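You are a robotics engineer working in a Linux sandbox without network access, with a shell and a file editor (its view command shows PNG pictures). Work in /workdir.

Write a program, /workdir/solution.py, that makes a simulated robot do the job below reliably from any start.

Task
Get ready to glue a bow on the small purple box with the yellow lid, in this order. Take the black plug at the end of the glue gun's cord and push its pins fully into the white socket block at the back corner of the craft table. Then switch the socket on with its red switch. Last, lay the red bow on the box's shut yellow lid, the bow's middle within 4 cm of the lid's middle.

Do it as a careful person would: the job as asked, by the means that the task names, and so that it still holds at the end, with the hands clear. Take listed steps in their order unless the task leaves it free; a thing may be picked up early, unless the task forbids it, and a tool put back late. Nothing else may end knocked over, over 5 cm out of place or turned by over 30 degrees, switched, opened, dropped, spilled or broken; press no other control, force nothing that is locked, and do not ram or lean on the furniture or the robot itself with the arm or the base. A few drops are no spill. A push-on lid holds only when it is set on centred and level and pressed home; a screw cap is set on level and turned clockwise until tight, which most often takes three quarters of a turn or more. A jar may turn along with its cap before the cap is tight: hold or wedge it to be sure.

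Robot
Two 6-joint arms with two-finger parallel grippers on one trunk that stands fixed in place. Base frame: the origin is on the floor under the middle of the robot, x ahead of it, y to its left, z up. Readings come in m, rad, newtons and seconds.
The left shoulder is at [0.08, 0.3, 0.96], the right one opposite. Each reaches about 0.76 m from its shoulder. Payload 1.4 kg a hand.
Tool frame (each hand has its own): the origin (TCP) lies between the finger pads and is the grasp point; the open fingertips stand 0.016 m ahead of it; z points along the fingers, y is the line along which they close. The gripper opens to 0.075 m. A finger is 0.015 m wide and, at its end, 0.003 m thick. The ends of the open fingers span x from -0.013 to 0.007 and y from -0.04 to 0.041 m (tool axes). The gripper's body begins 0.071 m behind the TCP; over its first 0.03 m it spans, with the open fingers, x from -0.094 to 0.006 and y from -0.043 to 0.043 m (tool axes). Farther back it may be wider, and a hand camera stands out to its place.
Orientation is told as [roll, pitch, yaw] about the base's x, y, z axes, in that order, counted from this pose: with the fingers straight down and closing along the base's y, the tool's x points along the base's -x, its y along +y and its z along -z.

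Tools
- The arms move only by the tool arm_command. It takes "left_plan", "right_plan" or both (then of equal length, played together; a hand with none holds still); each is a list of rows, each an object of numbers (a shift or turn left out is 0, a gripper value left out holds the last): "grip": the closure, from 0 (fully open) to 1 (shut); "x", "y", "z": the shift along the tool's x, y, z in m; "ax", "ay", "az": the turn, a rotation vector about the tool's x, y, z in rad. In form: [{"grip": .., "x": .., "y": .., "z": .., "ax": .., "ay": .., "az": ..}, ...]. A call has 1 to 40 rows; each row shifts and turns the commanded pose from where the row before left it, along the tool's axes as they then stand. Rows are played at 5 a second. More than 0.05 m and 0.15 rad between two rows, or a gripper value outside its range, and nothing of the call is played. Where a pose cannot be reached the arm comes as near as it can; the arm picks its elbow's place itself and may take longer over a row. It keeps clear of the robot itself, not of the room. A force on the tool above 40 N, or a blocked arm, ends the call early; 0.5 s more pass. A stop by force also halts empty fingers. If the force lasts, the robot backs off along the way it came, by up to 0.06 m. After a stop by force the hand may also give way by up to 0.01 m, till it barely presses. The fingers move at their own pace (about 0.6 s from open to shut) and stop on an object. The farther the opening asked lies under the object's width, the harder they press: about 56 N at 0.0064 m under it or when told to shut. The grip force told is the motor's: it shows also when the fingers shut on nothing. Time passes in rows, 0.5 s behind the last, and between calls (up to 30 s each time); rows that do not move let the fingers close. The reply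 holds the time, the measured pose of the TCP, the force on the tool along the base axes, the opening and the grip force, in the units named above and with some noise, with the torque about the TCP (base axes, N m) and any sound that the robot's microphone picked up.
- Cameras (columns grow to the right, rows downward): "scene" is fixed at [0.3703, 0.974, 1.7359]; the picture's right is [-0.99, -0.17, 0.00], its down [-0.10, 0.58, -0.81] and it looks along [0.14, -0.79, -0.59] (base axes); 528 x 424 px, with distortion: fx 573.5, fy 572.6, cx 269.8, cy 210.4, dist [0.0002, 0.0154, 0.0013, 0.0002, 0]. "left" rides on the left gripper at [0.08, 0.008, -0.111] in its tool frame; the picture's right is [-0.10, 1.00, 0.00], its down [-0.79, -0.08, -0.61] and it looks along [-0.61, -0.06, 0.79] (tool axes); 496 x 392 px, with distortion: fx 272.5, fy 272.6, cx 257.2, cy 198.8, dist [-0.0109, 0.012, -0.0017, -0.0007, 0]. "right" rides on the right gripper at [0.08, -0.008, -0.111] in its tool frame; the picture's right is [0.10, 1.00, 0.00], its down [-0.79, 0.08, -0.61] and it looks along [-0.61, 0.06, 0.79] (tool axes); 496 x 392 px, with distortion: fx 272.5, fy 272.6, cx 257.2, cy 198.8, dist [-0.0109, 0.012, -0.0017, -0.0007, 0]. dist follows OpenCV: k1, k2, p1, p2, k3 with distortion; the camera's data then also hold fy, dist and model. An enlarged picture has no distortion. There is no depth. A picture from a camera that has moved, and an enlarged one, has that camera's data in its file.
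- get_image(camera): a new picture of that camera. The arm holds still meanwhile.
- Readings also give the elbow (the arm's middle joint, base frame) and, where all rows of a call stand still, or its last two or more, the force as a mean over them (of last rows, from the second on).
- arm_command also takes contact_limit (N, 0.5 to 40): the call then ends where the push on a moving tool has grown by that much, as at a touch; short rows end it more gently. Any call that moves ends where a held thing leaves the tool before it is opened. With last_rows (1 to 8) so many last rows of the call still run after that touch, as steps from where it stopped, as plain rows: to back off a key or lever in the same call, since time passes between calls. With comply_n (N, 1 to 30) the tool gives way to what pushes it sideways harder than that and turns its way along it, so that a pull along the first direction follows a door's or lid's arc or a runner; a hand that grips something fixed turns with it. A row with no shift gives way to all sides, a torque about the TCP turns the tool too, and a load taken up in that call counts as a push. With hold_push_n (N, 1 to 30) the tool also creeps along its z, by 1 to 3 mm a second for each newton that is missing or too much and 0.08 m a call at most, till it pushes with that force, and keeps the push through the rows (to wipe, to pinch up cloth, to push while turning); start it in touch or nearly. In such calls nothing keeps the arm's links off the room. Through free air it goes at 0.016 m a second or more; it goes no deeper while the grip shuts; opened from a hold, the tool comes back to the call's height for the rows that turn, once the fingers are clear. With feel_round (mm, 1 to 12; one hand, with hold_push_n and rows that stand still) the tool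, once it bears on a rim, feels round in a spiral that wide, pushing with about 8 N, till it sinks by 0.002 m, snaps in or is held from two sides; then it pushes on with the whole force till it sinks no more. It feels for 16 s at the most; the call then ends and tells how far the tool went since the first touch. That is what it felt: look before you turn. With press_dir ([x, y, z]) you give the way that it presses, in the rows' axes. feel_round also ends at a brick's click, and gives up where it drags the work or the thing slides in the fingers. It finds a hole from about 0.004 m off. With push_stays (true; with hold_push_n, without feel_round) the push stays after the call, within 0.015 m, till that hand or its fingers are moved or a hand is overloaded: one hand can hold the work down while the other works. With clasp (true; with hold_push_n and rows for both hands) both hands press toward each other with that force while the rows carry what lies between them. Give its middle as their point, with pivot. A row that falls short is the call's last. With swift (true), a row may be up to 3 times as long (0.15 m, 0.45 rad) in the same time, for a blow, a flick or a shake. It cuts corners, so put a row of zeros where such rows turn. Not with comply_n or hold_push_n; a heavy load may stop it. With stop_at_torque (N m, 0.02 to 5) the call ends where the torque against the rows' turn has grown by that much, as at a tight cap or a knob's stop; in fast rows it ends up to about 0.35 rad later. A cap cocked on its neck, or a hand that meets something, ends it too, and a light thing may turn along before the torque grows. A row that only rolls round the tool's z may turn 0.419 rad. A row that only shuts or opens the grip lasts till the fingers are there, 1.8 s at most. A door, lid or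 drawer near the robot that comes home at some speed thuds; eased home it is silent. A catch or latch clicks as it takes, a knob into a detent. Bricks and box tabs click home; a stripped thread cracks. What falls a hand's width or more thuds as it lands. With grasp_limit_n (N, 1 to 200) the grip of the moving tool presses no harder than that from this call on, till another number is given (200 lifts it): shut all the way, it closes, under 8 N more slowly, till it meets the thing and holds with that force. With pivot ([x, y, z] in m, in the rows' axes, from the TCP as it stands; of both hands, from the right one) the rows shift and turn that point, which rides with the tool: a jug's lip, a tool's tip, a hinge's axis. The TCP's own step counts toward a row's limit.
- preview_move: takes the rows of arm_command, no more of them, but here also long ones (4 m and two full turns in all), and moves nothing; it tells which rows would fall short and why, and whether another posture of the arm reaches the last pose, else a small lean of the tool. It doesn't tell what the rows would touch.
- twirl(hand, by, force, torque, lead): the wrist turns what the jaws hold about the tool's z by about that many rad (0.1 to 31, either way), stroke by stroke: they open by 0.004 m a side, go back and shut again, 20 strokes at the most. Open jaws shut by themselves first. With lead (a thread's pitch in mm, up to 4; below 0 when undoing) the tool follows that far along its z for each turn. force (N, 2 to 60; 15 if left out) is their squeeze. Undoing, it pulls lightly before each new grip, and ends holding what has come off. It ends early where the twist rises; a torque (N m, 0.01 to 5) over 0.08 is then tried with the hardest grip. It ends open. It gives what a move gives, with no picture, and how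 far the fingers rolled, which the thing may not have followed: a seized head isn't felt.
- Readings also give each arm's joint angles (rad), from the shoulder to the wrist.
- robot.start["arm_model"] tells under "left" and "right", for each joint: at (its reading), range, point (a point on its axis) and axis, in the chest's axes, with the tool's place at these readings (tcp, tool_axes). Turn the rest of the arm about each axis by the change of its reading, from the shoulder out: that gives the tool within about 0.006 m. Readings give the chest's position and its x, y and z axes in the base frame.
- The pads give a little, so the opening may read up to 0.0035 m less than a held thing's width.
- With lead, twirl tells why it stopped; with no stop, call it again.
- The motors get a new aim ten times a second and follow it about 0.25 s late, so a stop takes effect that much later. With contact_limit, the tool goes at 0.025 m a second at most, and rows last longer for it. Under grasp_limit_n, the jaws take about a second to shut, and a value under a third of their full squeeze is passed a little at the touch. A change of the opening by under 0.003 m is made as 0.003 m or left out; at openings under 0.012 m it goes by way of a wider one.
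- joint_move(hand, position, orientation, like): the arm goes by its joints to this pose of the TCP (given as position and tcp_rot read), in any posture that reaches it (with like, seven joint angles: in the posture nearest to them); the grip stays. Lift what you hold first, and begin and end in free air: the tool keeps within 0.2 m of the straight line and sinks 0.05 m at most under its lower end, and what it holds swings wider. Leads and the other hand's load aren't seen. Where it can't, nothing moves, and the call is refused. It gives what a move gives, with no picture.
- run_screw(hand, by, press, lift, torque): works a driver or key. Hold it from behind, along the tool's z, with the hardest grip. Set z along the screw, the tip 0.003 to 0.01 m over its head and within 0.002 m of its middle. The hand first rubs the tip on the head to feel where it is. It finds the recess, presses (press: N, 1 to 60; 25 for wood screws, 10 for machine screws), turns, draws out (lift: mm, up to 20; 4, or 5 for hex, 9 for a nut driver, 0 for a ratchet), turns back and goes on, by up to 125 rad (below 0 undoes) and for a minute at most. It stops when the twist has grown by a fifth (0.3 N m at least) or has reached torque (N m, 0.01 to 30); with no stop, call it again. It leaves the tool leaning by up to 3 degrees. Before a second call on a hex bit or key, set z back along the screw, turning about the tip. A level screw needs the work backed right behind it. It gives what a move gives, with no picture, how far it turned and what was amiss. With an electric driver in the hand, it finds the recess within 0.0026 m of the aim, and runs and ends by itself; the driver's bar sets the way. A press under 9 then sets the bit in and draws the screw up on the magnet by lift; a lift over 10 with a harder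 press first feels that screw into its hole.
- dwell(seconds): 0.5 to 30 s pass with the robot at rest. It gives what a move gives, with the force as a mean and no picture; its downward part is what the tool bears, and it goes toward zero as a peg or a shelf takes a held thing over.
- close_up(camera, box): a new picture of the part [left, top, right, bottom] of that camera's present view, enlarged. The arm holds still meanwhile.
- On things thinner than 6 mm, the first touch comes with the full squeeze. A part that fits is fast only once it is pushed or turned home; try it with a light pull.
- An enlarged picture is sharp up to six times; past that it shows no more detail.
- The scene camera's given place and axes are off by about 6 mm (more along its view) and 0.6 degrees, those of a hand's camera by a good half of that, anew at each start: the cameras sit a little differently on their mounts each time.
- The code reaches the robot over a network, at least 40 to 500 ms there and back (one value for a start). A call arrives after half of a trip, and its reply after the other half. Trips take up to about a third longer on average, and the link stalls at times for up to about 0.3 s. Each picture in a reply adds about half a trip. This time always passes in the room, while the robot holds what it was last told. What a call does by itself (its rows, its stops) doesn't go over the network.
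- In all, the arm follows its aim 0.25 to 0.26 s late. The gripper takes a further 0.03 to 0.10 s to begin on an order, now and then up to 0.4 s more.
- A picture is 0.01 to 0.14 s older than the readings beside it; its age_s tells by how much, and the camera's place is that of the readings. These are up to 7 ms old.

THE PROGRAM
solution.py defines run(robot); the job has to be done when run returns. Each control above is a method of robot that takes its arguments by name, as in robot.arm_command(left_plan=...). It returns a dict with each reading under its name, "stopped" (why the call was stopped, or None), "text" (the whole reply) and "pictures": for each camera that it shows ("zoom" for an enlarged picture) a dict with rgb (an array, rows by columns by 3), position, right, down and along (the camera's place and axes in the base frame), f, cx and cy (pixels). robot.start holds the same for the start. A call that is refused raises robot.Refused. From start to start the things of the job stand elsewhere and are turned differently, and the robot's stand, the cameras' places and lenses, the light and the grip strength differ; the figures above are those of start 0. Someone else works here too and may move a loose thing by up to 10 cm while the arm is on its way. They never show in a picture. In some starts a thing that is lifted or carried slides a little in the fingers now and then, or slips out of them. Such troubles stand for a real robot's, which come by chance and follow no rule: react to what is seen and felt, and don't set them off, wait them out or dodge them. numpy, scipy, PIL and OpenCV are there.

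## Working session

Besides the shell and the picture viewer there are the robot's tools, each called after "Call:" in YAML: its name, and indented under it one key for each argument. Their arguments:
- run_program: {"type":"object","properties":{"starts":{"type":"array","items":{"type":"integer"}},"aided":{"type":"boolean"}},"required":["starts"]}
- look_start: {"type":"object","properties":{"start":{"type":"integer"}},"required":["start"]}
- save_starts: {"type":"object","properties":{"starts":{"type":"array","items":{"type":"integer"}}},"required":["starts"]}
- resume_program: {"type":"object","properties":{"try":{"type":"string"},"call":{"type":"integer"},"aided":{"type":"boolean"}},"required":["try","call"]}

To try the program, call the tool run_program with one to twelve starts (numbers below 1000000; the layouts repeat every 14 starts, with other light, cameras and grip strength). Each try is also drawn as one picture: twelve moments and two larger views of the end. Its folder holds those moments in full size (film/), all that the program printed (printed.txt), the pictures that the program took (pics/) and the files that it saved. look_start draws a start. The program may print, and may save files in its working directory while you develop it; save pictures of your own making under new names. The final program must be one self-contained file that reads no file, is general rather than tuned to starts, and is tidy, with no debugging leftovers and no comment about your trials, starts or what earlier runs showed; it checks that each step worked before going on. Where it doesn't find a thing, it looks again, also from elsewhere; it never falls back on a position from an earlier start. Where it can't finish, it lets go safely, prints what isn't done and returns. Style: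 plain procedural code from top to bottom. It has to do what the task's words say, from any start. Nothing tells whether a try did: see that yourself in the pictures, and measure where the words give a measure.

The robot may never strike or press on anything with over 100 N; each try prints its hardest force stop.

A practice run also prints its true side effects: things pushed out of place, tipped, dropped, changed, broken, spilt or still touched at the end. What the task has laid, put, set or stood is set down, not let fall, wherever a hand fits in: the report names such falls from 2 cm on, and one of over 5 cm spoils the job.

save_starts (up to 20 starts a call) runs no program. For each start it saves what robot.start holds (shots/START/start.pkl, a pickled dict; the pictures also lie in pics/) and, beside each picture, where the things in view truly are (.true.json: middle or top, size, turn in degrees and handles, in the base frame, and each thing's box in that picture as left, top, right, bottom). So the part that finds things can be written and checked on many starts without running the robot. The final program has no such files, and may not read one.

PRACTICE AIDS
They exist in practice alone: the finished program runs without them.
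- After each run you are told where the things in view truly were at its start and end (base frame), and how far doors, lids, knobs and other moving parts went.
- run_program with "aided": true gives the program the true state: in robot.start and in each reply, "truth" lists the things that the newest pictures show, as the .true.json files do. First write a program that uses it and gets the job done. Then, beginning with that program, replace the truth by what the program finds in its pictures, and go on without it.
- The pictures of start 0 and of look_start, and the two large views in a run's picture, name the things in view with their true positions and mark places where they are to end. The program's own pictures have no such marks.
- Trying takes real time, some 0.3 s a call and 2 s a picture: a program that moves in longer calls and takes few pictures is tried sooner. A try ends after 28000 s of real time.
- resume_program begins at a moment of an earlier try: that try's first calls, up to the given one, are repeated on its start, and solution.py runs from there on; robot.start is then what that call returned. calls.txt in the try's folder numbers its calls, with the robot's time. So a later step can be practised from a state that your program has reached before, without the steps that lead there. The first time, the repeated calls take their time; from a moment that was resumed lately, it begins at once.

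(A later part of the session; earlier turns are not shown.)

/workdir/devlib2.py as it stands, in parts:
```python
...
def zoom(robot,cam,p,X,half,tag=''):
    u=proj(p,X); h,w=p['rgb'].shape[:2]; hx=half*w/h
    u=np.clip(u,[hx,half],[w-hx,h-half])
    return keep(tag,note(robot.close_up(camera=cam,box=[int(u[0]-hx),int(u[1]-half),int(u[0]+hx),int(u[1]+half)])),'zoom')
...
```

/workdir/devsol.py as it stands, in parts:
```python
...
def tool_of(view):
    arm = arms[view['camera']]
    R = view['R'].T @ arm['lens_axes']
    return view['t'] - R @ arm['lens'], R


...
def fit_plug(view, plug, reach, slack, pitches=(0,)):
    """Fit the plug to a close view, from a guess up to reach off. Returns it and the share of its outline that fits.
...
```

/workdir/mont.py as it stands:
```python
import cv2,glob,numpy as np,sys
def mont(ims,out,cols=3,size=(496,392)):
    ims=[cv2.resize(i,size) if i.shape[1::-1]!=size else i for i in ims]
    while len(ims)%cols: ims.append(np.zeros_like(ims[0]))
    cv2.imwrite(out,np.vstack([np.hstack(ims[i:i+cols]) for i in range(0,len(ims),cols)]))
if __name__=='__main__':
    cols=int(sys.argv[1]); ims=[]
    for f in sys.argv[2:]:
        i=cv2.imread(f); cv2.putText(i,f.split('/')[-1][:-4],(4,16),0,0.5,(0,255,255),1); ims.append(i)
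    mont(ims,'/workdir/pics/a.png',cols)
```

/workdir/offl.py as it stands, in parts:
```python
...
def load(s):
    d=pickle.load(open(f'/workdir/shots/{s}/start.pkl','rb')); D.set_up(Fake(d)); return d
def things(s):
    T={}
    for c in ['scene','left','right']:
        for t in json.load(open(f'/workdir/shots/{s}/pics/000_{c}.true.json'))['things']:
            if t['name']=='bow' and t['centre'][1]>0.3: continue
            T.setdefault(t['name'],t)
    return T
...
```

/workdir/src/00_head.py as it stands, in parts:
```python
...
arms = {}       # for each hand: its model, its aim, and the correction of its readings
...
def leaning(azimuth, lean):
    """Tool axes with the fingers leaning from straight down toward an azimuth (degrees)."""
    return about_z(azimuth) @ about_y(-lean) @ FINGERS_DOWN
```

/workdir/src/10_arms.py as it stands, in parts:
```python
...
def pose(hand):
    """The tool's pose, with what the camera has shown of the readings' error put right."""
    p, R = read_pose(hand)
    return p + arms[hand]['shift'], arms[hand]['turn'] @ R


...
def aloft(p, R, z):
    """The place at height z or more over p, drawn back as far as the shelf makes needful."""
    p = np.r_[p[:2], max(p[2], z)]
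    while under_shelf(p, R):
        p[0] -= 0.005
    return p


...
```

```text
dropped at 0.9555744092600604 [0.4462 0.2836 0.9454] -30.777117132550245 ['heard: thud']
[0.21, 0.22, 0.02] -75.0 90 [0.0, 0.04]

start 49: the program ran to its end; ended at 53 s after 42 calls; force stops 1, the hardest at 75 N; side effects: glue gun plug on the floor; picture: runs/017_start49/film.png
truly, at the start (base frame, m): glue gun plug middle [0.535, 0.14, 0.841], turned 154.0 degrees; table socket middle [0.68, 0.4, 0.791], turned -90.0 degrees; socket switch middle [0.68, 0.332, 0.803], turned to -11.0 degrees (shut -11.0, open 11.0); bow middle [0.426, -0.27, 0.825], turned -45.0 degrees; keepsake box middle [0.624, -0.43, 0.882], turned -82.0 degrees; ink pad middle [0.415, -0.15, 0.827], turned -93.0 degrees; glue gun cord middle [0.335, 0.409, 0.775]; keepsake box drawer middle [0.606, -0.433, 0.842], slid to 0.0 (shut 0.0, open 0.095); rubber stamp middle [0.42, -0.05, 0.851], turned -82.0 degrees; hot glue stick middle [0.54, 0.52, 0.867], slid to 0.0 (shut 0.0, open 0.049); keepsake box lid middle [0.62, -0.431, 0.948], turned to -0.0 degrees (shut 0.0, open 110.0); stick-on gem middle [0.545, -0.08, 0.825], turned -90.0 degrees; top craft chest drawer middle [0.502, -0.13, 0.697], slid to 0.0 (shut 0.0, open 0.353); backing card middle [0.545, -0.057, 0.82], turned -90.0 degrees; stick-on gem middle [0.545, -0.035, 0.825], turned -90.0 degrees; glue gun middle [0.54, 0.604, 0.815], turned 90.0 degrees
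truly, at the end (base frame, m): table socket middle [0.68, 0.4, 0.791], turned -90.0 degrees; socket switch middle [0.68, 0.332, 0.803], turned to -11.0 degrees (shut -11.0, open 11.0); bow middle [0.426, -0.27, 0.825], turned -45.0 degrees; keepsake box middle [0.624, -0.43, 0.882], turned -82.0 degrees; hot glue stick middle [0.54, 0.52, 0.867], slid to 0.0 (shut 0.0, open 0.049); glue gun cord middle [0.365, 0.309, 0.467]; glue gun middle [0.54, 0.604, 0.815], turned 90.0 degrees; keepsake box lid middle [0.62, -0.431, 0.948], turned to -0.0 degrees (shut 0.0, open 110.0); ink pad middle [0.415, -0.15, 0.827], turned -93.0 degrees; glue gun trigger middle [0.54, 0.597, 0.807], turned to -0.0 degrees (shut 0.0, open 24.0); rubber stamp middle [0.42, -0.05, 0.851], turned -82.0 degrees; keepsake box drawer middle [0.606, -0.433, 0.842], slid to 0.0 (shut 0.0, open 0.095); bead jar middle [0.72, 0.17, 0.866], turned -90.0 degrees; stick-on gem middle [0.545, -0.035, 0.825], turned -90.0 degrees; bead jar lid middle [0.72, 0.17, 0.909], turned -90.0 degrees; backing card middle [0.545, -0.057, 0.82], turned -90.0 degrees
truly, parts that move: socket switch turns from -11 (shut) to 11 (open) degrees: -11 at the start, -11 to -11 on the way, -11 at the end; keepsake box drawer slides from 0 (shut) to 95 (open) mm: 0 at the start, 0 to 0 on the way, 0 at the end; hot glue stick slides from 0 (shut) to 49 (open) mm: 0 at the start, 0 to 0 on the way, 0 at the end; keepsake box lid turns from 0 (shut) to 110 (open) degrees: -0 at the start, -0 to -0 on the way, -0 at the end; top craft chest drawer slides from 0 (shut) to 353 (open) mm: 0 at the start, 0 to 0 on the way, 0 at the end; glue gun trigger turns from 0 (shut) to 24 (open) degrees: -0 at the start, -0 to -0 on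 the way, -0 at the end; small spray bottle trigger turns from 0 (shut) to 20 (open) degrees: -0 at the start, -0 to -0 on the way, -0 at the end
dropped at 0.5778019239419306 [0.5376 0.2619 0.9284] 65.22679714340504 ['heard: thud']
[0.44, 0.317, 0.018] -161.0 90 [0.0, 0.036]

start 50: the program crashed; ended at 47 s after 42 calls; force stops 0; side effects: glue gun plug on the floor; glue gun plug was dropped, not set down; picture: runs/017_start50/film.png
truly, at the start (base frame, m): glue gun plug middle [0.424, 0.13, 0.841], turned -133.0 degrees; table socket middle [0.68, 0.35, 0.791], turned -90.0 degrees; socket switch middle [0.68, 0.282, 0.803], turned to -11.0 degrees (shut -11.0, open 11.0); bow middle [0.636, -0.24, 0.825], turned -74.0 degrees; keepsake box middle [0.502, -0.421, 0.882], turned -98.0 degrees; ink pad middle [0.415, -0.2, 0.827], turned -93.0 degrees; glue gun cord middle [0.275, 0.386, 0.772]; keepsake box drawer middle [0.484, -0.419, 0.842], slid to 0.0 (shut 0.0, open 0.095); hot glue stick middle [0.54, 0.47, 0.867], slid to 0.0 (shut 0.0, open 0.049); keepsake box lid middle [0.498, -0.42, 0.948], turned to -0.0 degrees (shut 0.0, open 110.0); rubber stamp middle [0.42, -0.1, 0.851], turned -82.0 degrees; glue gun middle [0.54, 0.554, 0.815], turned 90.0 degrees; glue gun trigger middle [0.54, 0.547, 0.807], turned to -0.0 degrees (shut 0.0, open 24.0); top craft chest drawer middle [0.502, -0.18, 0.697], slid to 0.0 (shut 0.0, open 0.353); stick-on gem middle [0.545, -0.13, 0.825], turned -90.0 degrees; backing card middle [0.545, -0.107, 0.82], turned -90.0 degrees
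truly, at the end (base frame, m): glue gun plug middle [0.145, 0.24, 0.02], turned -59.0 degrees; table socket middle [0.68, 0.35, 0.791], turned -90.0 degrees; socket switch middle [0.68, 0.282, 0.803], turned to -11.0 degrees (shut -11.0, open 11.0); bow middle [0.636, -0.24, 0.825], turned -74.0 degrees; keepsake box middle [0.502, -0.421, 0.882], turned -98.0 degrees; keepsake box lid middle [0.498, -0.42, 0.948], turned to -0.0 degrees (shut 0.0, open 110.0); keepsake box drawer middle [0.484, -0.419, 0.842], slid to 0.0 (shut 0.0, open 0.095); ink pad middle [0.415, -0.2, 0.827], turned -93.0 degrees; hot glue stick middle [0.54, 0.47, 0.867], slid to 0.0 (shut 0.0, open 0.049); rubber stamp middle [0.42, -0.1, 0.851], turned -82.0 degrees; glue gun middle [0.54, 0.554, 0.815], turned 90.0 degrees; glue gun trigger middle [0.54, 0.547, 0.807], turned to -0.0 degrees (shut 0.0, open 24.0); stick-on gem middle [0.545, -0.13, 0.825], turned -90.0 degrees; backing card middle [0.545, -0.107, 0.82], turned -90.0 degrees; stick-on gem middle [0.545, -0.085, 0.825], turned -90.0 degrees
truly, parts that move: socket switch turns from -11 (shut) to 11 (open) degrees: -11 at the start, -11 to -11 on the way, -11 at the end; keepsake box drawer slides from 0 (shut) to 95 (open) mm: 0 at the start, 0 to 0 on the way, 0 at the end; hot glue stick slides from 0 (shut) to 49 (open) mm: 0 at the start, 0 to 0 on the way, 0 at the end; keepsake box lid turns from 0 (shut) to 110 (open) degrees: -0 at the start, -0 to -0 on the way, -0 at the end; glue gun trigger turns from 0 (shut) to 24 (open) degrees: -0 at the start, -0 to -0 on the way, -0 at the end; top craft chest drawer slides from 0 (shut) to 353 (open) mm: 0 at the start, 0 to 0 on the way, 0 at the end; small spray bottle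 trigger turns from 0 (shut) to 20 (open) degrees: -0 at the start, -0 to -0 on the way, -0 at the end
dropped at 0.5932116499488002 [0.4936 0.2328 0.9343] -47.63066092415204 []
[0.145, 0.24, 0.02] -59.0 90 [0.0, 0.04]
Traceback (most recent call last):
  File "solution.py", line 1319, in run
    cross_over('left', *look_pose('left', c, 0.21), 0.97)
    ~~~~~~~~~~^^^^^^^^^^^^^^^^^^^^^^^^^^^^^^^^^^^^^^^^^^^
  File "solution.py", line 284, in cross_over
    stopped = rise(hand, z) or travel(hand, aloft(p, R, z), R)
                               ~~~~~~^^^^^^^^^^^^^^^^^^^^^^^^^
  File "solution.py", line 214, in travel
    return send(hand, aims + aims[-1:], **options)
  File "solution.py", line 181, in send
    stopped = call('arm_command', **{hand + '_plan': rows[first:first + 40]}, **options)['stopped']
              ~~~~^^^^^^^^^^^^^^^^^^^^^^^^^^^^^^^^^^^^^^^^^^^^^^^^^^^^^^^^^^^^^^^^^^^^^^
  File "solution.py", line 77, in call
    reply = getattr(state['robot'], name)(**arguments)
  File "solution.py", line 1248, in method
    reply = getattr(self.robot, name)(**kw)
Refused: row 10 steps farther than a row can; nothing moved

start 51: the program ran to its end; ended at 52 s after 46 calls; force stops 0; side effects: none; picture: runs/017_start51/film.png
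truly, at the start (base frame, m): glue gun plug middle [0.425, 0.114, 0.841], turned 54.0 degrees; table socket middle [0.63, 0.35, 0.791], turned -90.0 degrees; socket switch middle [0.63, 0.282, 0.803], turned to -11.0 degrees (shut -11.0, open 11.0); bow middle [0.479, -0.18, 0.825], turned -8.0 degrees; keepsake box middle [0.471, -0.418, 0.882], turned -15.0 degrees; ink pad middle [0.365, -0.2, 0.827], turned -93.0 degrees; rubber stamp middle [0.37, -0.1, 0.851], turned -82.0 degrees; glue gun cord middle [0.304, 0.347, 0.777]; stick-on gem middle [0.495, -0.13, 0.825], turned -90.0 degrees; backing card middle [0.495, -0.107, 0.82], turned -90.0 degrees; stick-on gem middle [0.495, -0.085, 0.825], turned -90.0 degrees; hot glue stick middle [0.49, 0.47, 0.867], slid to 0.0 (shut 0.0, open 0.049); top craft chest drawer middle [0.452, -0.18, 0.697], slid to 0.0 (shut 0.0, open 0.353); keepsake box lid middle [0.47, -0.422, 0.948], turned to -0.0 degrees (shut 0.0, open 110.0); glue gun middle [0.49, 0.554, 0.815], turned 90.0 degrees; sponge middle [0.62, -0.12, 0.836]
truly, at the end (base frame, m): glue gun plug middle [0.397, 0.158, 0.836], turned 32.0 degrees; table socket middle [0.63, 0.35, 0.791], turned -90.0 degrees; socket switch middle [0.63, 0.282, 0.803], turned to -11.0 degrees (shut -11.0, open 11.0); bow middle [0.479, -0.18, 0.825], turned -8.0 degrees; keepsake box middle [0.471, -0.418, 0.882], turned -15.0 degrees; keepsake box lid middle [0.47, -0.422, 0.948], turned to -0.0 degrees (shut 0.0, open 110.0); glue gun cord middle [0.3, 0.351, 0.778]; rubber stamp middle [0.37, -0.1, 0.851], turned -82.0 degrees; ink pad middle [0.365, -0.2, 0.827], turned -93.0 degrees; stick-on gem middle [0.495, -0.085, 0.825], turned -90.0 degrees; bead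 jar lid middle [0.67, 0.12, 0.909], turned -90.0 degrees; bead jar middle [0.67, 0.12, 0.866], turned -90.0 degrees; backing card middle [0.495, -0.107, 0.82], turned -90.0 degrees; hot glue stick middle [0.49, 0.47, 0.867], slid to 0.0 (shut 0.0, open 0.049); stick-on gem middle [0.495, -0.13, 0.825], turned -90.0 degrees; small spray bottle trigger middle [0.67, 0.031, 1.0], turned to -0.0 degrees (shut 0.0, open 20.0)
truly, parts that move: socket switch turns from -11 (shut) to 11 (open) degrees: -11 at the start, -11 to -11 on the way, -11 at the end; hot glue stick slides from 0 (shut) to 49 (open) mm: 0 at the start, 0 to 0 on the way, 0 at the end; top craft chest drawer slides from 0 (shut) to 353 (open) mm: 0 at the start, 0 to 0 on the way, 0 at the end; keepsake box lid turns from 0 (shut) to 110 (open) degrees: -0 at the start, -0 to -0 on the way, -0 at the end; small spray bottle trigger turns from 0 (shut) to 20 (open) degrees: -0 at the start, -0 to -0 on the way, -0 at the end; dial turns from 0 (shut) to 355 (open) degrees: 0 at the start, 0 to 0 on the way, 0 at the end
dropped at 0.21168312630646557 [0.4294 0.1506 0.9273] -33.465616682804715 []
[0.397, 0.158, 0.836] 32.0 45 [0.807, 0.865]

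start 52: the program crashed; ended at 46 s after 40 calls; force stops 0; side effects: glue gun plug on the floor; glue gun plug was dropped, not set down; picture: runs/017_start52/film.png
truly, at the start (base frame, m): glue gun plug middle [0.523, 0.078, 0.841], turned -108.0 degrees; table socket middle [0.58, 0.4, 0.791], turned -90.0 degrees; socket switch middle [0.58, 0.332, 0.803], turned to -11.0 degrees (shut -11.0, open 11.0); bow middle [0.53, -0.151, 0.825], turned -10.0 degrees; keepsake box middle [0.589, -0.394, 0.882], turned -74.0 degrees; ink pad middle [0.315, -0.15, 0.827], turned -93.0 degrees; glue gun cord middle [0.245, 0.378, 0.781]; keepsake box drawer middle [0.572, -0.398, 0.842], slid to 0.0 (shut 0.0, open 0.095); keepsake box lid middle [0.585, -0.395, 0.948], turned to -0.0 degrees (shut 0.0, open 110.0); stick-on gem middle [0.445, -0.08, 0.825], turned -90.0 degrees; dial middle [0.62, -0.18, 0.868], turned to 0.0 degrees (shut 0.0, open 355.0); top craft chest drawer middle [0.402, -0.13, 0.697], slid to 0.0 (shut 0.0, open 0.353); kitchen timer middle [0.62, -0.18, 0.837], turned -90.0 degrees; bead jar lid middle [0.62, 0.17, 0.909], turned -90.0 degrees; backing card middle [0.445, -0.057, 0.82], turned -90.0 degrees; bead jar middle [0.62, 0.17, 0.866], turned -90.0 degrees
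truly, at the end (base frame, m): glue gun plug middle [0.25, 0.343, 0.02], turned -33.0 degrees; table socket middle [0.58, 0.4, 0.791], turned -90.0 degrees; socket switch middle [0.58, 0.332, 0.803], turned to -11.0 degrees (shut -11.0, open 11.0); bow middle [0.53, -0.151, 0.825], turned -10.0 degrees; keepsake box middle [0.589, -0.394, 0.882], turned -74.0 degrees; keepsake box lid middle [0.585, -0.395, 0.948], turned to -0.0 degrees (shut 0.0, open 110.0); ink pad middle [0.315, -0.15, 0.827], turned -93.0 degrees; keepsake box drawer middle [0.572, -0.398, 0.842], slid to 0.0 (shut 0.0, open 0.095); glue gun middle [0.44, 0.604, 0.815], turned 90.0 degrees; rubber stamp middle [0.32, -0.05, 0.851], turned -82.0 degrees; stick-on gem middle [0.445, -0.08, 0.825], turned -90.0 degrees; dial middle [0.62, -0.18, 0.868], turned to 0.0 degrees (shut 0.0, open 355.0); backing card middle [0.445, -0.057, 0.82], turned -90.0 degrees; kitchen timer middle [0.62, -0.18, 0.837], turned -90.0 degrees; bead jar lid middle [0.62, 0.17, 0.909], turned -90.0 degrees; stick-on gem middle [0.445, -0.035, 0.825], turned -90.0 degrees
truly, parts that move: socket switch turns from -11 (shut) to 11 (open) degrees: -11 at the start, -11 to -11 on the way, -11 at the end; keepsake box drawer slides from 0 (shut) to 95 (open) mm: 0 at the start, 0 to 0 on the way, 0 at the end; keepsake box lid turns from 0 (shut) to 110 (open) degrees: -0 at the start, -0 to -0 on the way, -0 at the end; dial turns from 0 (shut) to 355 (open) degrees: 0 at the start, 0 to 0 on the way, 0 at the end; top craft chest drawer slides from 0 (shut) to 353 (open) mm: 0 at the start, 0 to 0 on the way, 0 at the end; small spray bottle trigger turns from 0 (shut) to 20 (open) degrees: -0 at the start, -0 to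 -0 on the way, -0 at the end
dropped at 0.9483186876747394 [0.4432 0.337  0.9431] -21.18471953461763 ['heard: thud']
[0.25, 0.343, 0.02] -33.0 72 [-0.006, 0.045]
Traceback (most recent call last):
  File "solution.py", line 1319, in run
    cross_over('left', *look_pose('left', c, 0.21), 0.97)
    ~~~~~~~~~~^^^^^^^^^^^^^^^^^^^^^^^^^^^^^^^^^^^^^^^^^^^
  File "solution.py", line 287, in cross_over
    return stopped or (travel(hand, p, R) if p[2] < z - 0.002 else None)
                       ~~~~~~^^^^^^^^^^^^
  File "solution.py", line 214, in travel
    return send(hand, aims + aims[-1:], **options)
  File "solution.py", line 181, in send
    stopped = call('arm_command', **{hand + '_plan': rows[first:first + 40]}, **options)['stopped']
              ~~~~^^^^^^^^^^^^^^^^^^^^^^^^^^^^^^^^^^^^^^^^^^^^^^^^^^^^^^^^^^^^^^^^^^^^^^
  File "solution.py", line 77, in call
    reply = getattr(state['robot'], name)(**arguments)
  File "solution.py", line 1248, in method
    reply = getattr(self.robot, name)(**kw)
Refused: row 19 steps farther than a row can; nothing moved

start 53: the program ran to its end; ended at 62 s after 50 calls; force stops 0; side effects: none; picture: runs/017_start53/film.png
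truly, at the start (base frame, m): glue gun plug middle [0.537, 0.111, 0.841], turned 43.0 degrees; table socket middle [0.63, 0.35, 0.791], turned -90.0 degrees; socket switch middle [0.63, 0.282, 0.803], turned to -11.0 degrees (shut -11.0, open 11.0); bow middle [0.537, -0.234, 0.825], turned -78.0 degrees; keepsake box middle [0.501, -0.416, 0.882], turned 112.0 degrees; ink pad middle [0.365, -0.2, 0.827], turned -93.0 degrees; rubber stamp middle [0.37, -0.1, 0.851], turned -82.0 degrees; stick-on gem middle [0.495, -0.13, 0.825], turned -90.0 degrees; glue gun cord middle [0.314, 0.202, 0.788]; backing card middle [0.495, -0.107, 0.82], turned -90.0 degrees; stick-on gem middle [0.495, -0.085, 0.825], turned -90.0 degrees; hot glue stick middle [0.49, 0.47, 0.867], slid to 0.0 (shut 0.0, open 0.049); top craft chest drawer middle [0.452, -0.18, 0.697], slid to 0.0 (shut 0.0, open 0.353); keepsake box drawer middle [0.518, -0.409, 0.842], slid to 0.0 (shut 0.0, open 0.095); keepsake box lid middle [0.505, -0.415, 0.948], turned to -0.0 degrees (shut 0.0, open 110.0); glue gun middle [0.49, 0.554, 0.815], turned 90.0 degrees
truly, at the end (base frame, m): glue gun plug middle [0.474, 0.358, 0.776], turned 83.0 degrees; table socket middle [0.63, 0.35, 0.791], turned -90.0 degrees; socket switch middle [0.63, 0.282, 0.803], turned to -11.0 degrees (shut -11.0, open 11.0); bow middle [0.537, -0.234, 0.825], turned -78.0 degrees; keepsake box middle [0.501, -0.416, 0.882], turned 112.0 degrees; glue gun cord middle [0.329, 0.278, 0.79]; keepsake box lid middle [0.505, -0.415, 0.948], turned to -0.0 degrees (shut 0.0, open 110.0); ink pad middle [0.365, -0.2, 0.827], turned -93.0 degrees; keepsake box drawer middle [0.518, -0.409, 0.842], slid to 0.0 (shut 0.0, open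 0.095); bead jar middle [0.67, 0.12, 0.866], turned -90.0 degrees; bead jar lid middle [0.67, 0.12, 0.909], turned -90.0 degrees; bow middle [0.666, 0.58, 0.765], turned -81.0 degrees; rubber stamp middle [0.37, -0.1, 0.851], turned -82.0 degrees; stick-on gem middle [0.495, -0.13, 0.825], turned -90.0 degrees; backing card middle [0.495, -0.107, 0.82], turned -90.0 degrees; stick-on gem middle [0.495, -0.085, 0.825], turned -90.0 degrees
truly, parts that move: socket switch turns from -11 (shut) to 11 (open) degrees: -11 at the start, -11 to -11 on the way, -11 at the end; hot glue stick slides from 0 (shut) to 49 (open) mm: 0 at the start, 0 to 0 on the way, 0 at the end; top craft chest drawer slides from 0 (shut) to 353 (open) mm: 0 at the start, 0 to 0 on the way, 0 at the end; keepsake box drawer slides from 0 (shut) to 95 (open) mm: 0 at the start, 0 to 0 on the way, 0 at the end; keepsake box lid turns from 0 (shut) to 110 (open) degrees: -0 at the start, -0 to -0 on the way, -0 at the end; glue gun trigger turns from 0 (shut) to 24 (open) degrees: -0 at the start, -0 to -0 on the way, -0 at the end; small spray bottle trigger turns from 0 (shut) to 20 (open) degrees: -0 at the start, -0 to -0 on the way, -0 at the end; dial turns from 0 (shut) to 355 (open) degrees: 0 at the start, 0 to 0 on the way, 0 at the end
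dropped at 1.0834484448174042 [0.5202 0.3123 0.9372] -50.11520008489719 ['heard: thud']
[0.474, 0.358, 0.776] 83.0 45 [0.747, 0.805]
```

```bash
cd /workdir && cat runs/017_start45/trace.txt | cut -c1-150 | head -20; head -12 runs/017_start45/calls.txt; python3 - <<'EOF'
import cv2,glob,numpy as np
from mont import mont
ims=[]
for s in (43,44,45,46,47,51,53):
    f=sorted(glob.glob(f'runs/017_start{s}/pics/*zoom.png'))
    sc=sorted(glob.glob(f'runs/017_start{s}/pics/*scene.png'))[-1]
    for g in ([f[-1]] if s!=53 else [f[-1],sc]):
        i=cv2.imread(g); cv2.putText(i,str(s),(4,16),0,0.5,(0,255,255),1); ims.append(i)
ims.append(cv2.imread(sorted(glob.glob(f'runs/017_start42/pics/*scene.png'))[-1]))
mont(ims,'pics/a.png',3)
EOF
```

```text
#3    text: ['heard: thud']
#13 ring 90 30 [-1.8 -3.1 -2.2] [-15.9 11.6 -1.7]
#13 socket [0.634 0.342 0.802] -3.102 [-1.8 -3.1 -2.2] [0.000 0.000 0.005] [0.63, 0.35, 0.791] -90.0 0 [0.78, 0.802]
#15 see_plug 0.924 0.930 [0.427 0.158 0.859] 63.188 1.268 [0.435, 0.149, 0.841] -28.0 0 [0.82, 0.863]
#19 see_plug 0.836 0.940 [0.438 0.150 0.853] 59.421 2.336 [0.435, 0.149, 0.841] -28.0 0 [0.82, 0.863]
#24 grasp 0.070 0.900 [25.2 -2.8 -59.5] [1.7 1.1 -0.8] [0.443 0.152 0.860] [0.435, 0.149, 0.841] -28.0 0 [0.82, 0.863]
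#26 grasp 0.035 0.870 [11.1 -2.1 -26.9] [-0.562 -0.622 -0.062] [0.441 0.153 0.859] [0.435, 0.149, 0.841] -28.0 0 [0.82, 0.863]
#28 grasp 0.000 0.910 [-0.5 -0.4 2.7] [-0.079 -0.879 -0.314] [0.440 0.152 0.858] [0.435, 0.149, 0.841] -28.0 0 [0.82, 0.863]
#30 grasp 0.000 0.870 [-0.8 -1.3 5.3] [-0.189 -1.153 0.110] [0.440 0.152 0.858] [0.435, 0.149, 0.841] -28.0 0 [0.82, 0.863]
#32 grasp 0.000 0.850 [-1.0 -3.4 5.3] [-0.6 -1.6 0.0] [0.440 0.152 0.858] [0.435, 0.149, 0.841] -28.0 0 [0.82, 0.863]
#34 grasp 0.000 0.900 [-0.969 -0.040 -0.326] [-0.4 -1.3 0.1] [0.440 0.152 0.858] [0.435, 0.149, 0.841] -28.0 0 [0.82, 0.863]
#35 gap 0.035 56.800
#39    text: ['heard: thud']
1 1.7 s arm_command
2 3.3 s arm_command
3 5.3 s arm_command
4 6.2 s joint_move
5 7.6 s arm_command
6 8.9 s arm_command
7 10.9 s arm_command
8 11.9 s joint_move
9 12.1 s get_image
10 12.5 s close_up
11 15.6 s arm_command
12 17.2 s arm_command
```

View /workdir/pics/a.png

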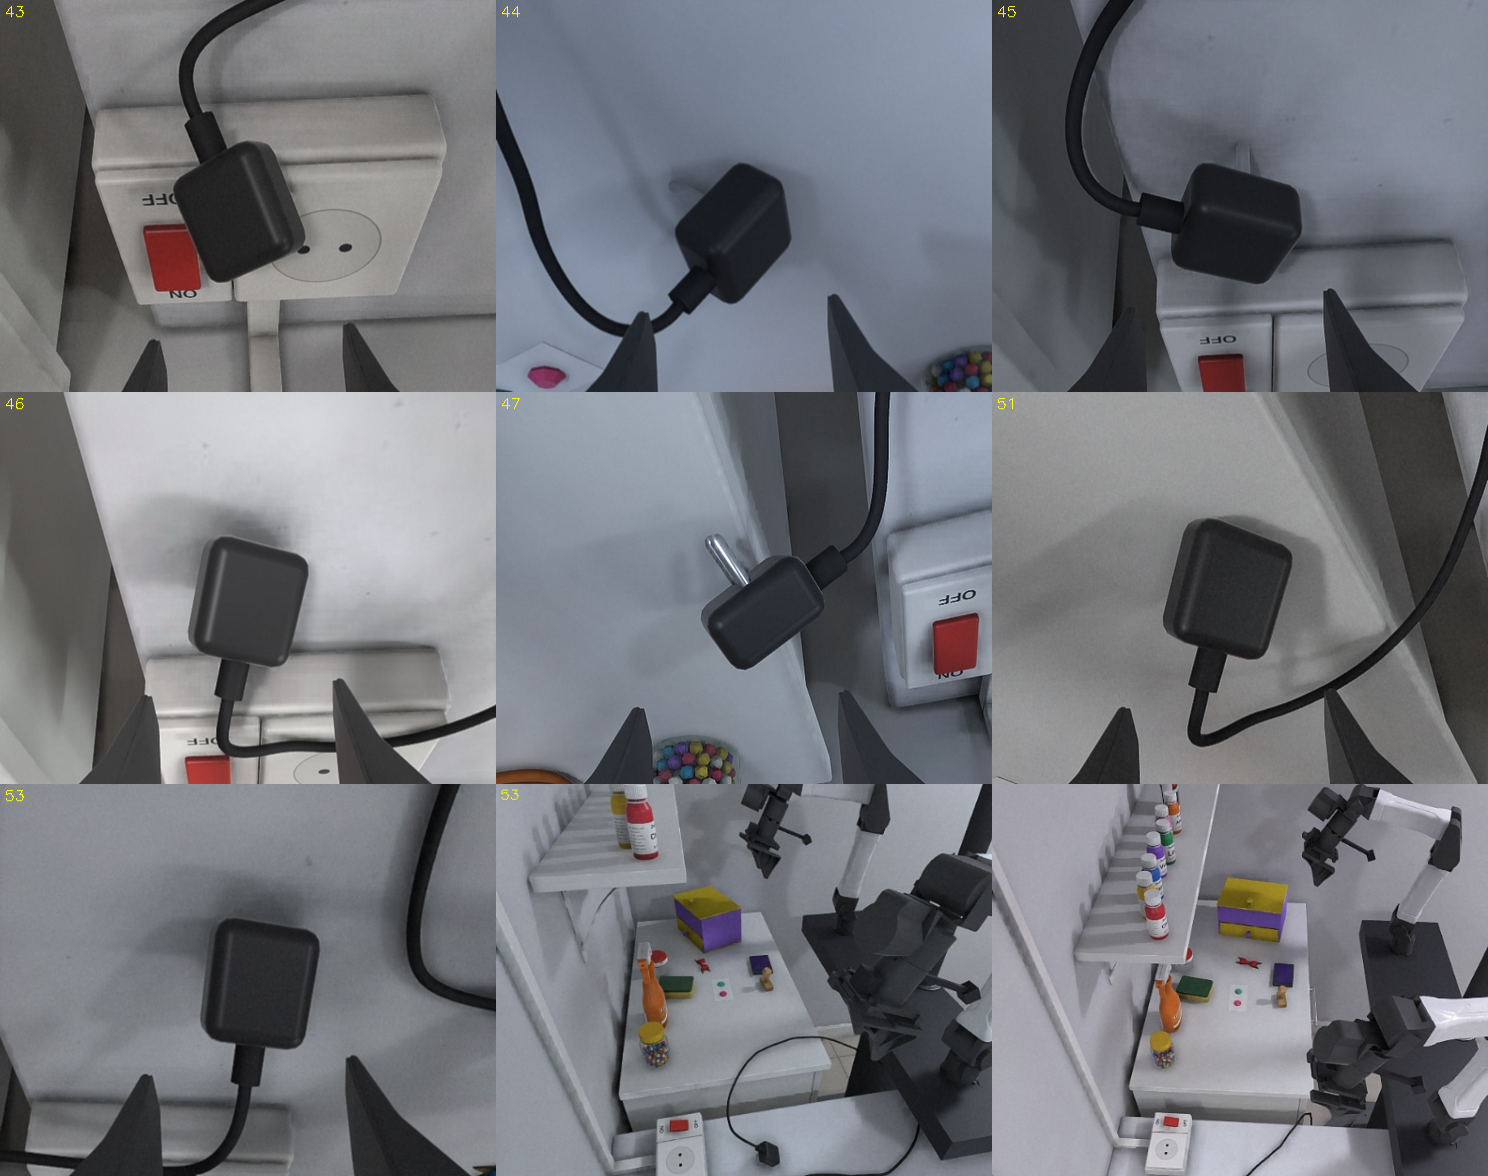

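View /workdir/runs/017_start45/film.png

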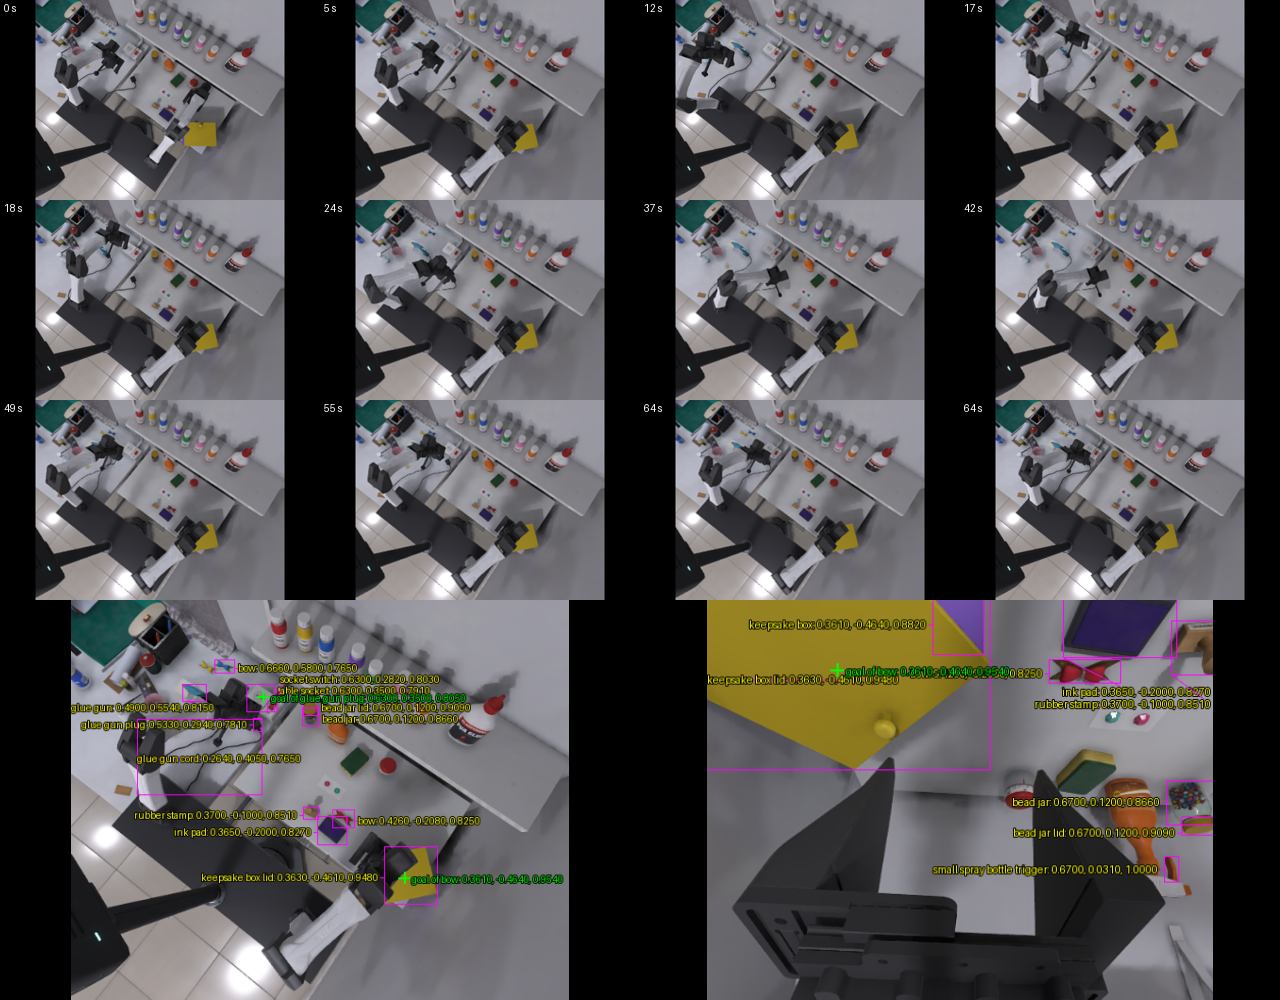

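```bash
cd /workdir
cat > /tmp/g.py <<'EOF'
from offl import *
np.set_printoptions(precision=3,suppress=True)
for s in range(20):
    d=load(s); T=things(s); sx,sy=T['table socket']['centre'][:2]; X=T['keepsake box']
    p,R=D.pose('right'); pl,Rl=D.pose('left')
    w=p+R@D.WRIST
    print(s,'R',p,np.round(d['right_tcp_rot'],2),'wrist to shelf x %.3f'%(sx-.04-w[0]),'| L',pl,'%.3f'%(sx-.04-(pl+Rl@D.WRIST)[0]),'box',X['centre'][:2],X['yaw'], 'scene',np.round(d['pictures']['scene']['position'],2))
EOF
python3 /tmp/g.py; python3 -c "
import json
for c in ('right','left'): print(json.load(open('/workdir/runs/017_start45/pics/000_%s.json'%c))['position'], json.load(open('/workdir/shots/3/pics/000_%s.json'%c))['position'])"
```

```text
0 R [ 0.303 -0.302  0.885] [-0.    0.01  0.  ] wrist to shelf x 0.279 | L [0.399 0.3   0.886] 0.189 box [0.516, -0.433] 171.0 scene [0.37 0.97 1.74]
1 R [ 0.303 -0.299  0.884] [0.01 0.01 0.01] wrist to shelf x 0.279 | L [0.398 0.297 0.885] 0.188 box [0.54, -0.414] -71.0 scene [0.64 0.55 1.69]
2 R [ 0.389 -0.221  0.886] [ 0.01 -0.01  0.  ] wrist to shelf x 0.148 | L [0.398 0.3   0.887] 0.138 box [0.444, -0.415] 17.0 scene [0.22 0.29 2.24]
3 R [ 0.498 -0.3    0.875] [-0.   -0.01  0.01] wrist to shelf x 0.038 | L [0.394 0.303 0.888] 0.138 box [0.38, -0.451] 125.0 scene [0.03 1.23 2.05]
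4 R [ 0.306 -0.301  0.884] [ 0. -0.  0.] wrist to shelf x 0.280 | L [0.398 0.3   0.885] 0.188 box [0.499, -0.423] -98.0 scene [0.02 1.32 1.94]
5 R [ 0.495 -0.297  0.874] [0.01 0.   0.01] wrist to shelf x 0.038 | L [0.397 0.3   0.884] 0.138 box [0.438, -0.476] -108.0 scene [0.59 0.49 1.75]
6 R [ 0.399 -0.298  0.875] [ 0.   -0.01  0.01] wrist to shelf x 0.088 | L [0.397 0.299 0.884] 0.088 box [0.412, -0.444] 170.0 scene [ 0.2  -0.33  1.9 ]
7 R [ 0.397 -0.303  0.884] [-0.01  0.    0.  ] wrist to shelf x 0.188 | L [0.393 0.301 0.888] 0.188 box [0.624, -0.43] -82.0 scene [0.35 0.6  1.72]
8 R [ 0.306 -0.3    0.885] [ 0. -0.  0.] wrist to shelf x 0.280 | L [0.397 0.3   0.885] 0.188 box [0.502, -0.421] -98.0 scene [0.25 0.47 1.77]
9 R [ 0.389 -0.223  0.885] [-0.   -0.01  0.  ] wrist to shelf x 0.148 | L [0.398 0.297 0.886] 0.138 box [0.471, -0.418] -15.0 scene [0.35 0.13 1.92]
10 R [ 0.394 -0.302  0.886] [-0.    0.01  0.  ] wrist to shelf x 0.088 | L [0.396 0.299 0.886] 0.088 box [0.589, -0.394] -74.0 scene [0.37 0.55 1.73]
11 R [ 0.389 -0.224  0.885] [-0.   -0.01 -0.  ] wrist to shelf x 0.148 | L [0.398 0.301 0.886] 0.138 box [0.501, -0.416] 112.0 scene [-0.55  1.02  1.81]
12 R [ 0.389 -0.224  0.885] [-0.   -0.01 -0.  ] wrist to shelf x 0.148 | L [0.393 0.3   0.89 ] 0.138 box [0.493, -0.4] 5.0 scene [0.49 0.66 1.57]
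13 R [ 0.398 -0.299  0.885] [-0.   -0.    0.01] wrist to shelf x 0.088 | L [0.397 0.302 0.885] 0.088 box [0.592, -0.417] -24.0 scene [0.18 0.68 1.56]
14 R [ 0.305 -0.3    0.884] [0.01 0.   0.  ] wrist to shelf x 0.280 | L [0.398 0.299 0.885] 0.188 box [0.516, -0.433] 171.0 scene [0.2  0.48 1.71]
15 R [ 0.303 -0.3    0.884] [0.01 0.01 0.  ] wrist to shelf x 0.279 | L [0.398 0.301 0.884] 0.188 box [0.54, -0.414] -71.0 scene [0.48 0.48 1.78]
16 R [ 0.39  -0.224  0.885] [-0.   -0.01  0.  ] wrist to shelf x 0.148 | L [0.398 0.299 0.886] 0.138 box [0.444, -0.415] 17.0 scene [0.3  0.06 1.94]
17 R [ 0.498 -0.297  0.875] [ 0.   -0.    0.01] wrist to shelf x 0.039 | L [0.394 0.3   0.889] 0.138 box [0.38, -0.451] 125.0 scene [0.58 0.55 1.7 ]
18 R [ 0.305 -0.302  0.884] [-0.  0. -0.] wrist to shelf x 0.279 | L [0.398 0.299 0.885] 0.188 box [0.499, -0.423] -98.0 scene [0.09 1.01 1.7 ]
19 R [ 0.496 -0.301  0.874] [0.01 0.   0.  ] wrist to shelf x 0.038 | L [0.397 0.297 0.885] 0.138 box [0.438, -0.476] -108.0 scene [0.06 1.07 2.2 ]
[0.4171, -0.3096, 0.9884] [0.4164, -0.3087, 0.9853]
[0.3156, 0.3095, 1.0002] [0.3162, 0.3093, 1.0007]
```

```bash
cd /workdir && cat > /tmp/h.py <<'EOF'
from offl import *
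import glob,time
np.set_printoptions(precision=1,suppress=True,linewidth=200)
D.VERBOSE=False
for run,ns in (('016_start38',(34,36,44,90,140)),('016_start28',(36,)),('015_start4',(42,)),('016_start32',(40,)),('016_start35',(41,))):
    P=pickle.load(open(f'runs/{run}/probes.pkl','rb'))
    for p in P:
        if p['fn']=='fit_plug' and p['n'] in ns:
            D.arms.update(p['arms']); v=dict(p['view'],rgb=p['view']['rgb'].astype(np.float32)); t,R=D.tool_of(v)
            T=p['truth']['glue gun plug']; print(run,p['n'],'true tilt',T['tilt'],T['yaw'])
            t0=time.time(); out=[]
            for rel in range(-24,100,8):
                g=(t+R@[0,0,0.0095],R@D.leaning(0,rel).T)
                (c,A),share=D.fit_plug(v,g,0.014,[0.012,0.08,0.012])
                H=R.T@A; out.append((share,rel,np.degrees(np.arctan2(H[0,2],H[2,2]))%360-180,np.degrees(np.arccos(A[2,2])),R.T@(c-t)*1000))
            for o in sorted(out,key=lambda o:-o[0])[:6]: print('   %.2f from %d rel %.1f tilt %.1f'%o[:4],o[4])
            print('   ',time.time()-t0)
EOF
python3 /tmp/h.py
```

```text
016_start38 34 true tilt 30 -93.0
   0.72 from 0 rel 1.3 tilt 33.6 [ 6.5 -1.2 23.7]
   0.70 from 8 rel 4.3 tilt 30.7 [ 6.6 -1.1 23.1]
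   0.68 from -8 rel -2.5 tilt 37.5 [ 6.3 -1.2 24.2]
   0.66 from 16 rel 6.6 tilt 28.4 [ 6.8 -1.  22.7]
   0.66 from 96 rel 96.6 tilt 61.7 [-1.  -1.4 32.2]
   0.62 from -16 rel -10.3 tilt 45.2 [ 6.6 -1.4 24.2]
    3.156733274459839
016_start38 36 true tilt 42 -95.0
   0.49 from 72 rel 71.3 tilt 24.0 [-2.5 -1.4 27.7]
   0.46 from 32 rel 31.6 tilt 15.7 [ 2.8 -1.1 21.8]
   0.46 from 48 rel 49.2 tilt 2.0 [-1.7 -1.7 21.8]
   0.45 from 64 rel 65.6 tilt 18.3 [ 4.6 -2.1 15.8]
   0.43 from 56 rel 57.0 tilt 9.8 [ 5.  -2.3 12. ]
   0.39 from -8 rel -6.0 tilt 53.2 [-7.7 -0.4 21.4]
    3.5523011684417725
016_start38 44 true tilt 41 -94.0
   0.45 from 72 rel 70.9 tilt 25.1 [-2.4 -1.2 27.5]
   0.42 from 64 rel 65.5 tilt 19.6 [ 4.2 -2.2 16.2]
   0.41 from 48 rel 48.8 tilt 2.9 [-2.1 -1.  22.6]
   0.37 from 32 rel 31.5 tilt 14.4 [ 3.1 -1.1 21.4]
   0.37 from 56 rel 55.8 tilt 9.9 [ 4.8  2.7 11.8]
   0.36 from 40 rel 34.2 tilt 11.7 [ 4.  -1.1 19.2]
    3.731902837753296
016_start38 90 true tilt 44 -93.0
   0.56 from 64 rel 68.4 tilt 19.5 [ 1.3  1.  21.4]
   0.52 from 72 rel 67.4 tilt 18.5 [ 2.2 -1.9 19.7]
   0.51 from 48 rel 49.2 tilt 0.3 [-1.8 -1.5 21.9]
   0.42 from 56 rel 55.4 tilt 6.6 [ 4.7  2.9 11.4]
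   0.41 from 32 rel 31.7 tilt 17.2 [ 2.8 -1.  21.7]
   0.35 from -24 rel -26.2 tilt 75.0 [-5.5 -0.6 18.9]
    3.717921257019043
016_start38 140 true tilt 43 -93.0
   0.50 from 64 rel 69.4 tilt 20.1 [-2.4 -1.3 26.9]
   0.49 from 56 rel 55.2 tilt 5.9 [ 2.9 -2.1 14.2]
   0.47 from 48 rel 50.4 tilt 1.3 [-1.9 -1.4 21.8]
   0.47 from 72 rel 69.5 tilt 20.3 [-2.5 -1.3 27.1]
   0.43 from 80 rel 82.7 tilt 33.4 [-3.4 -1.1 32.3]
   0.41 from -24 rel -26.1 tilt 75.3 [-5.9 -0.6 18.6]
    3.948462963104248
016_start28 36 true tilt 3 -90.0
   0.81 from 40 rel 39.5 tilt 1.8 [3.3 6.7 8.7]
   0.75 from 56 rel 55.7 tilt 18.0 [ 4.5  6.8 13.8]
   0.64 from 64 rel 64.5 tilt 26.9 [ 5.5  7.  15.9]
   0.58 from 32 rel 32.5 tilt 5.2 [-2.7  7.7 18.5]
   0.54 from 48 rel 51.8 tilt 14.1 [ 0.7  7.3 19.5]
   0.52 from 80 rel 82.8 tilt 45.1 [-0.3  8.  19. ]
    3.0972766876220703
015_start4 42 true tilt 0 89.0
   0.95 from 56 rel 51.8 tilt 7.8 [ 2.5  0.7 11.3]
   0.91 from 64 rel 56.4 tilt 12.4 [ 3.3  0.7 12. ]
   0.89 from 40 rel 42.9 tilt 1.1 [1.6 0.6 9.1]
   0.66 from 48 rel 48.5 tilt 4.5 [-3.7 -1.7 22. ]
   0.63 from 72 rel 72.6 tilt 28.6 [ 3.1  0.5 11.2]
   0.59 from 32 rel 37.9 tilt 6.1 [1.  0.6 8.2]
    2.8739681243896484
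016_start32 40 true tilt 3 90.0
   0.95 from 64 rel 56.2 tilt 12.6 [ 4.9 -0.8 13.1]
   0.94 from 56 rel 54.0 tilt 10.4 [ 4.5 -0.8 12.9]
   0.93 from 48 rel 54.0 tilt 10.4 [ 4.5 -0.8 12.9]
   0.89 from 40 rel 45.2 tilt 1.6 [ 3.5 -0.9 10.7]
   0.66 from 72 rel 72.5 tilt 29.0 [ 4.8 -0.8 13.3]
   0.59 from 24 rel 28.3 tilt 15.3 [ 1.9 -1.   7.8]
    2.7414448261260986
016_start35 41 true tilt 6 90.0
   0.93 from 64 rel 62.9 tilt 15.9 [ 5.3 -0.5  9.4]
   0.85 from 48 rel 52.0 tilt 5.0 [ 3.6 -0.5  7.6]
   0.85 from 56 rel 52.1 tilt 5.1 [ 3.7 -0.5  7.5]
   0.71 from 72 rel 65.7 tilt 18.7 [ 6.  -0.5  9.5]
   0.64 from 80 rel 75.6 tilt 28.6 [ 7.6 -0.7 10.5]
   0.59 from 88 rel 80.8 tilt 33.8 [ 8.7 -0.6 10.5]
    2.728003740310669
```

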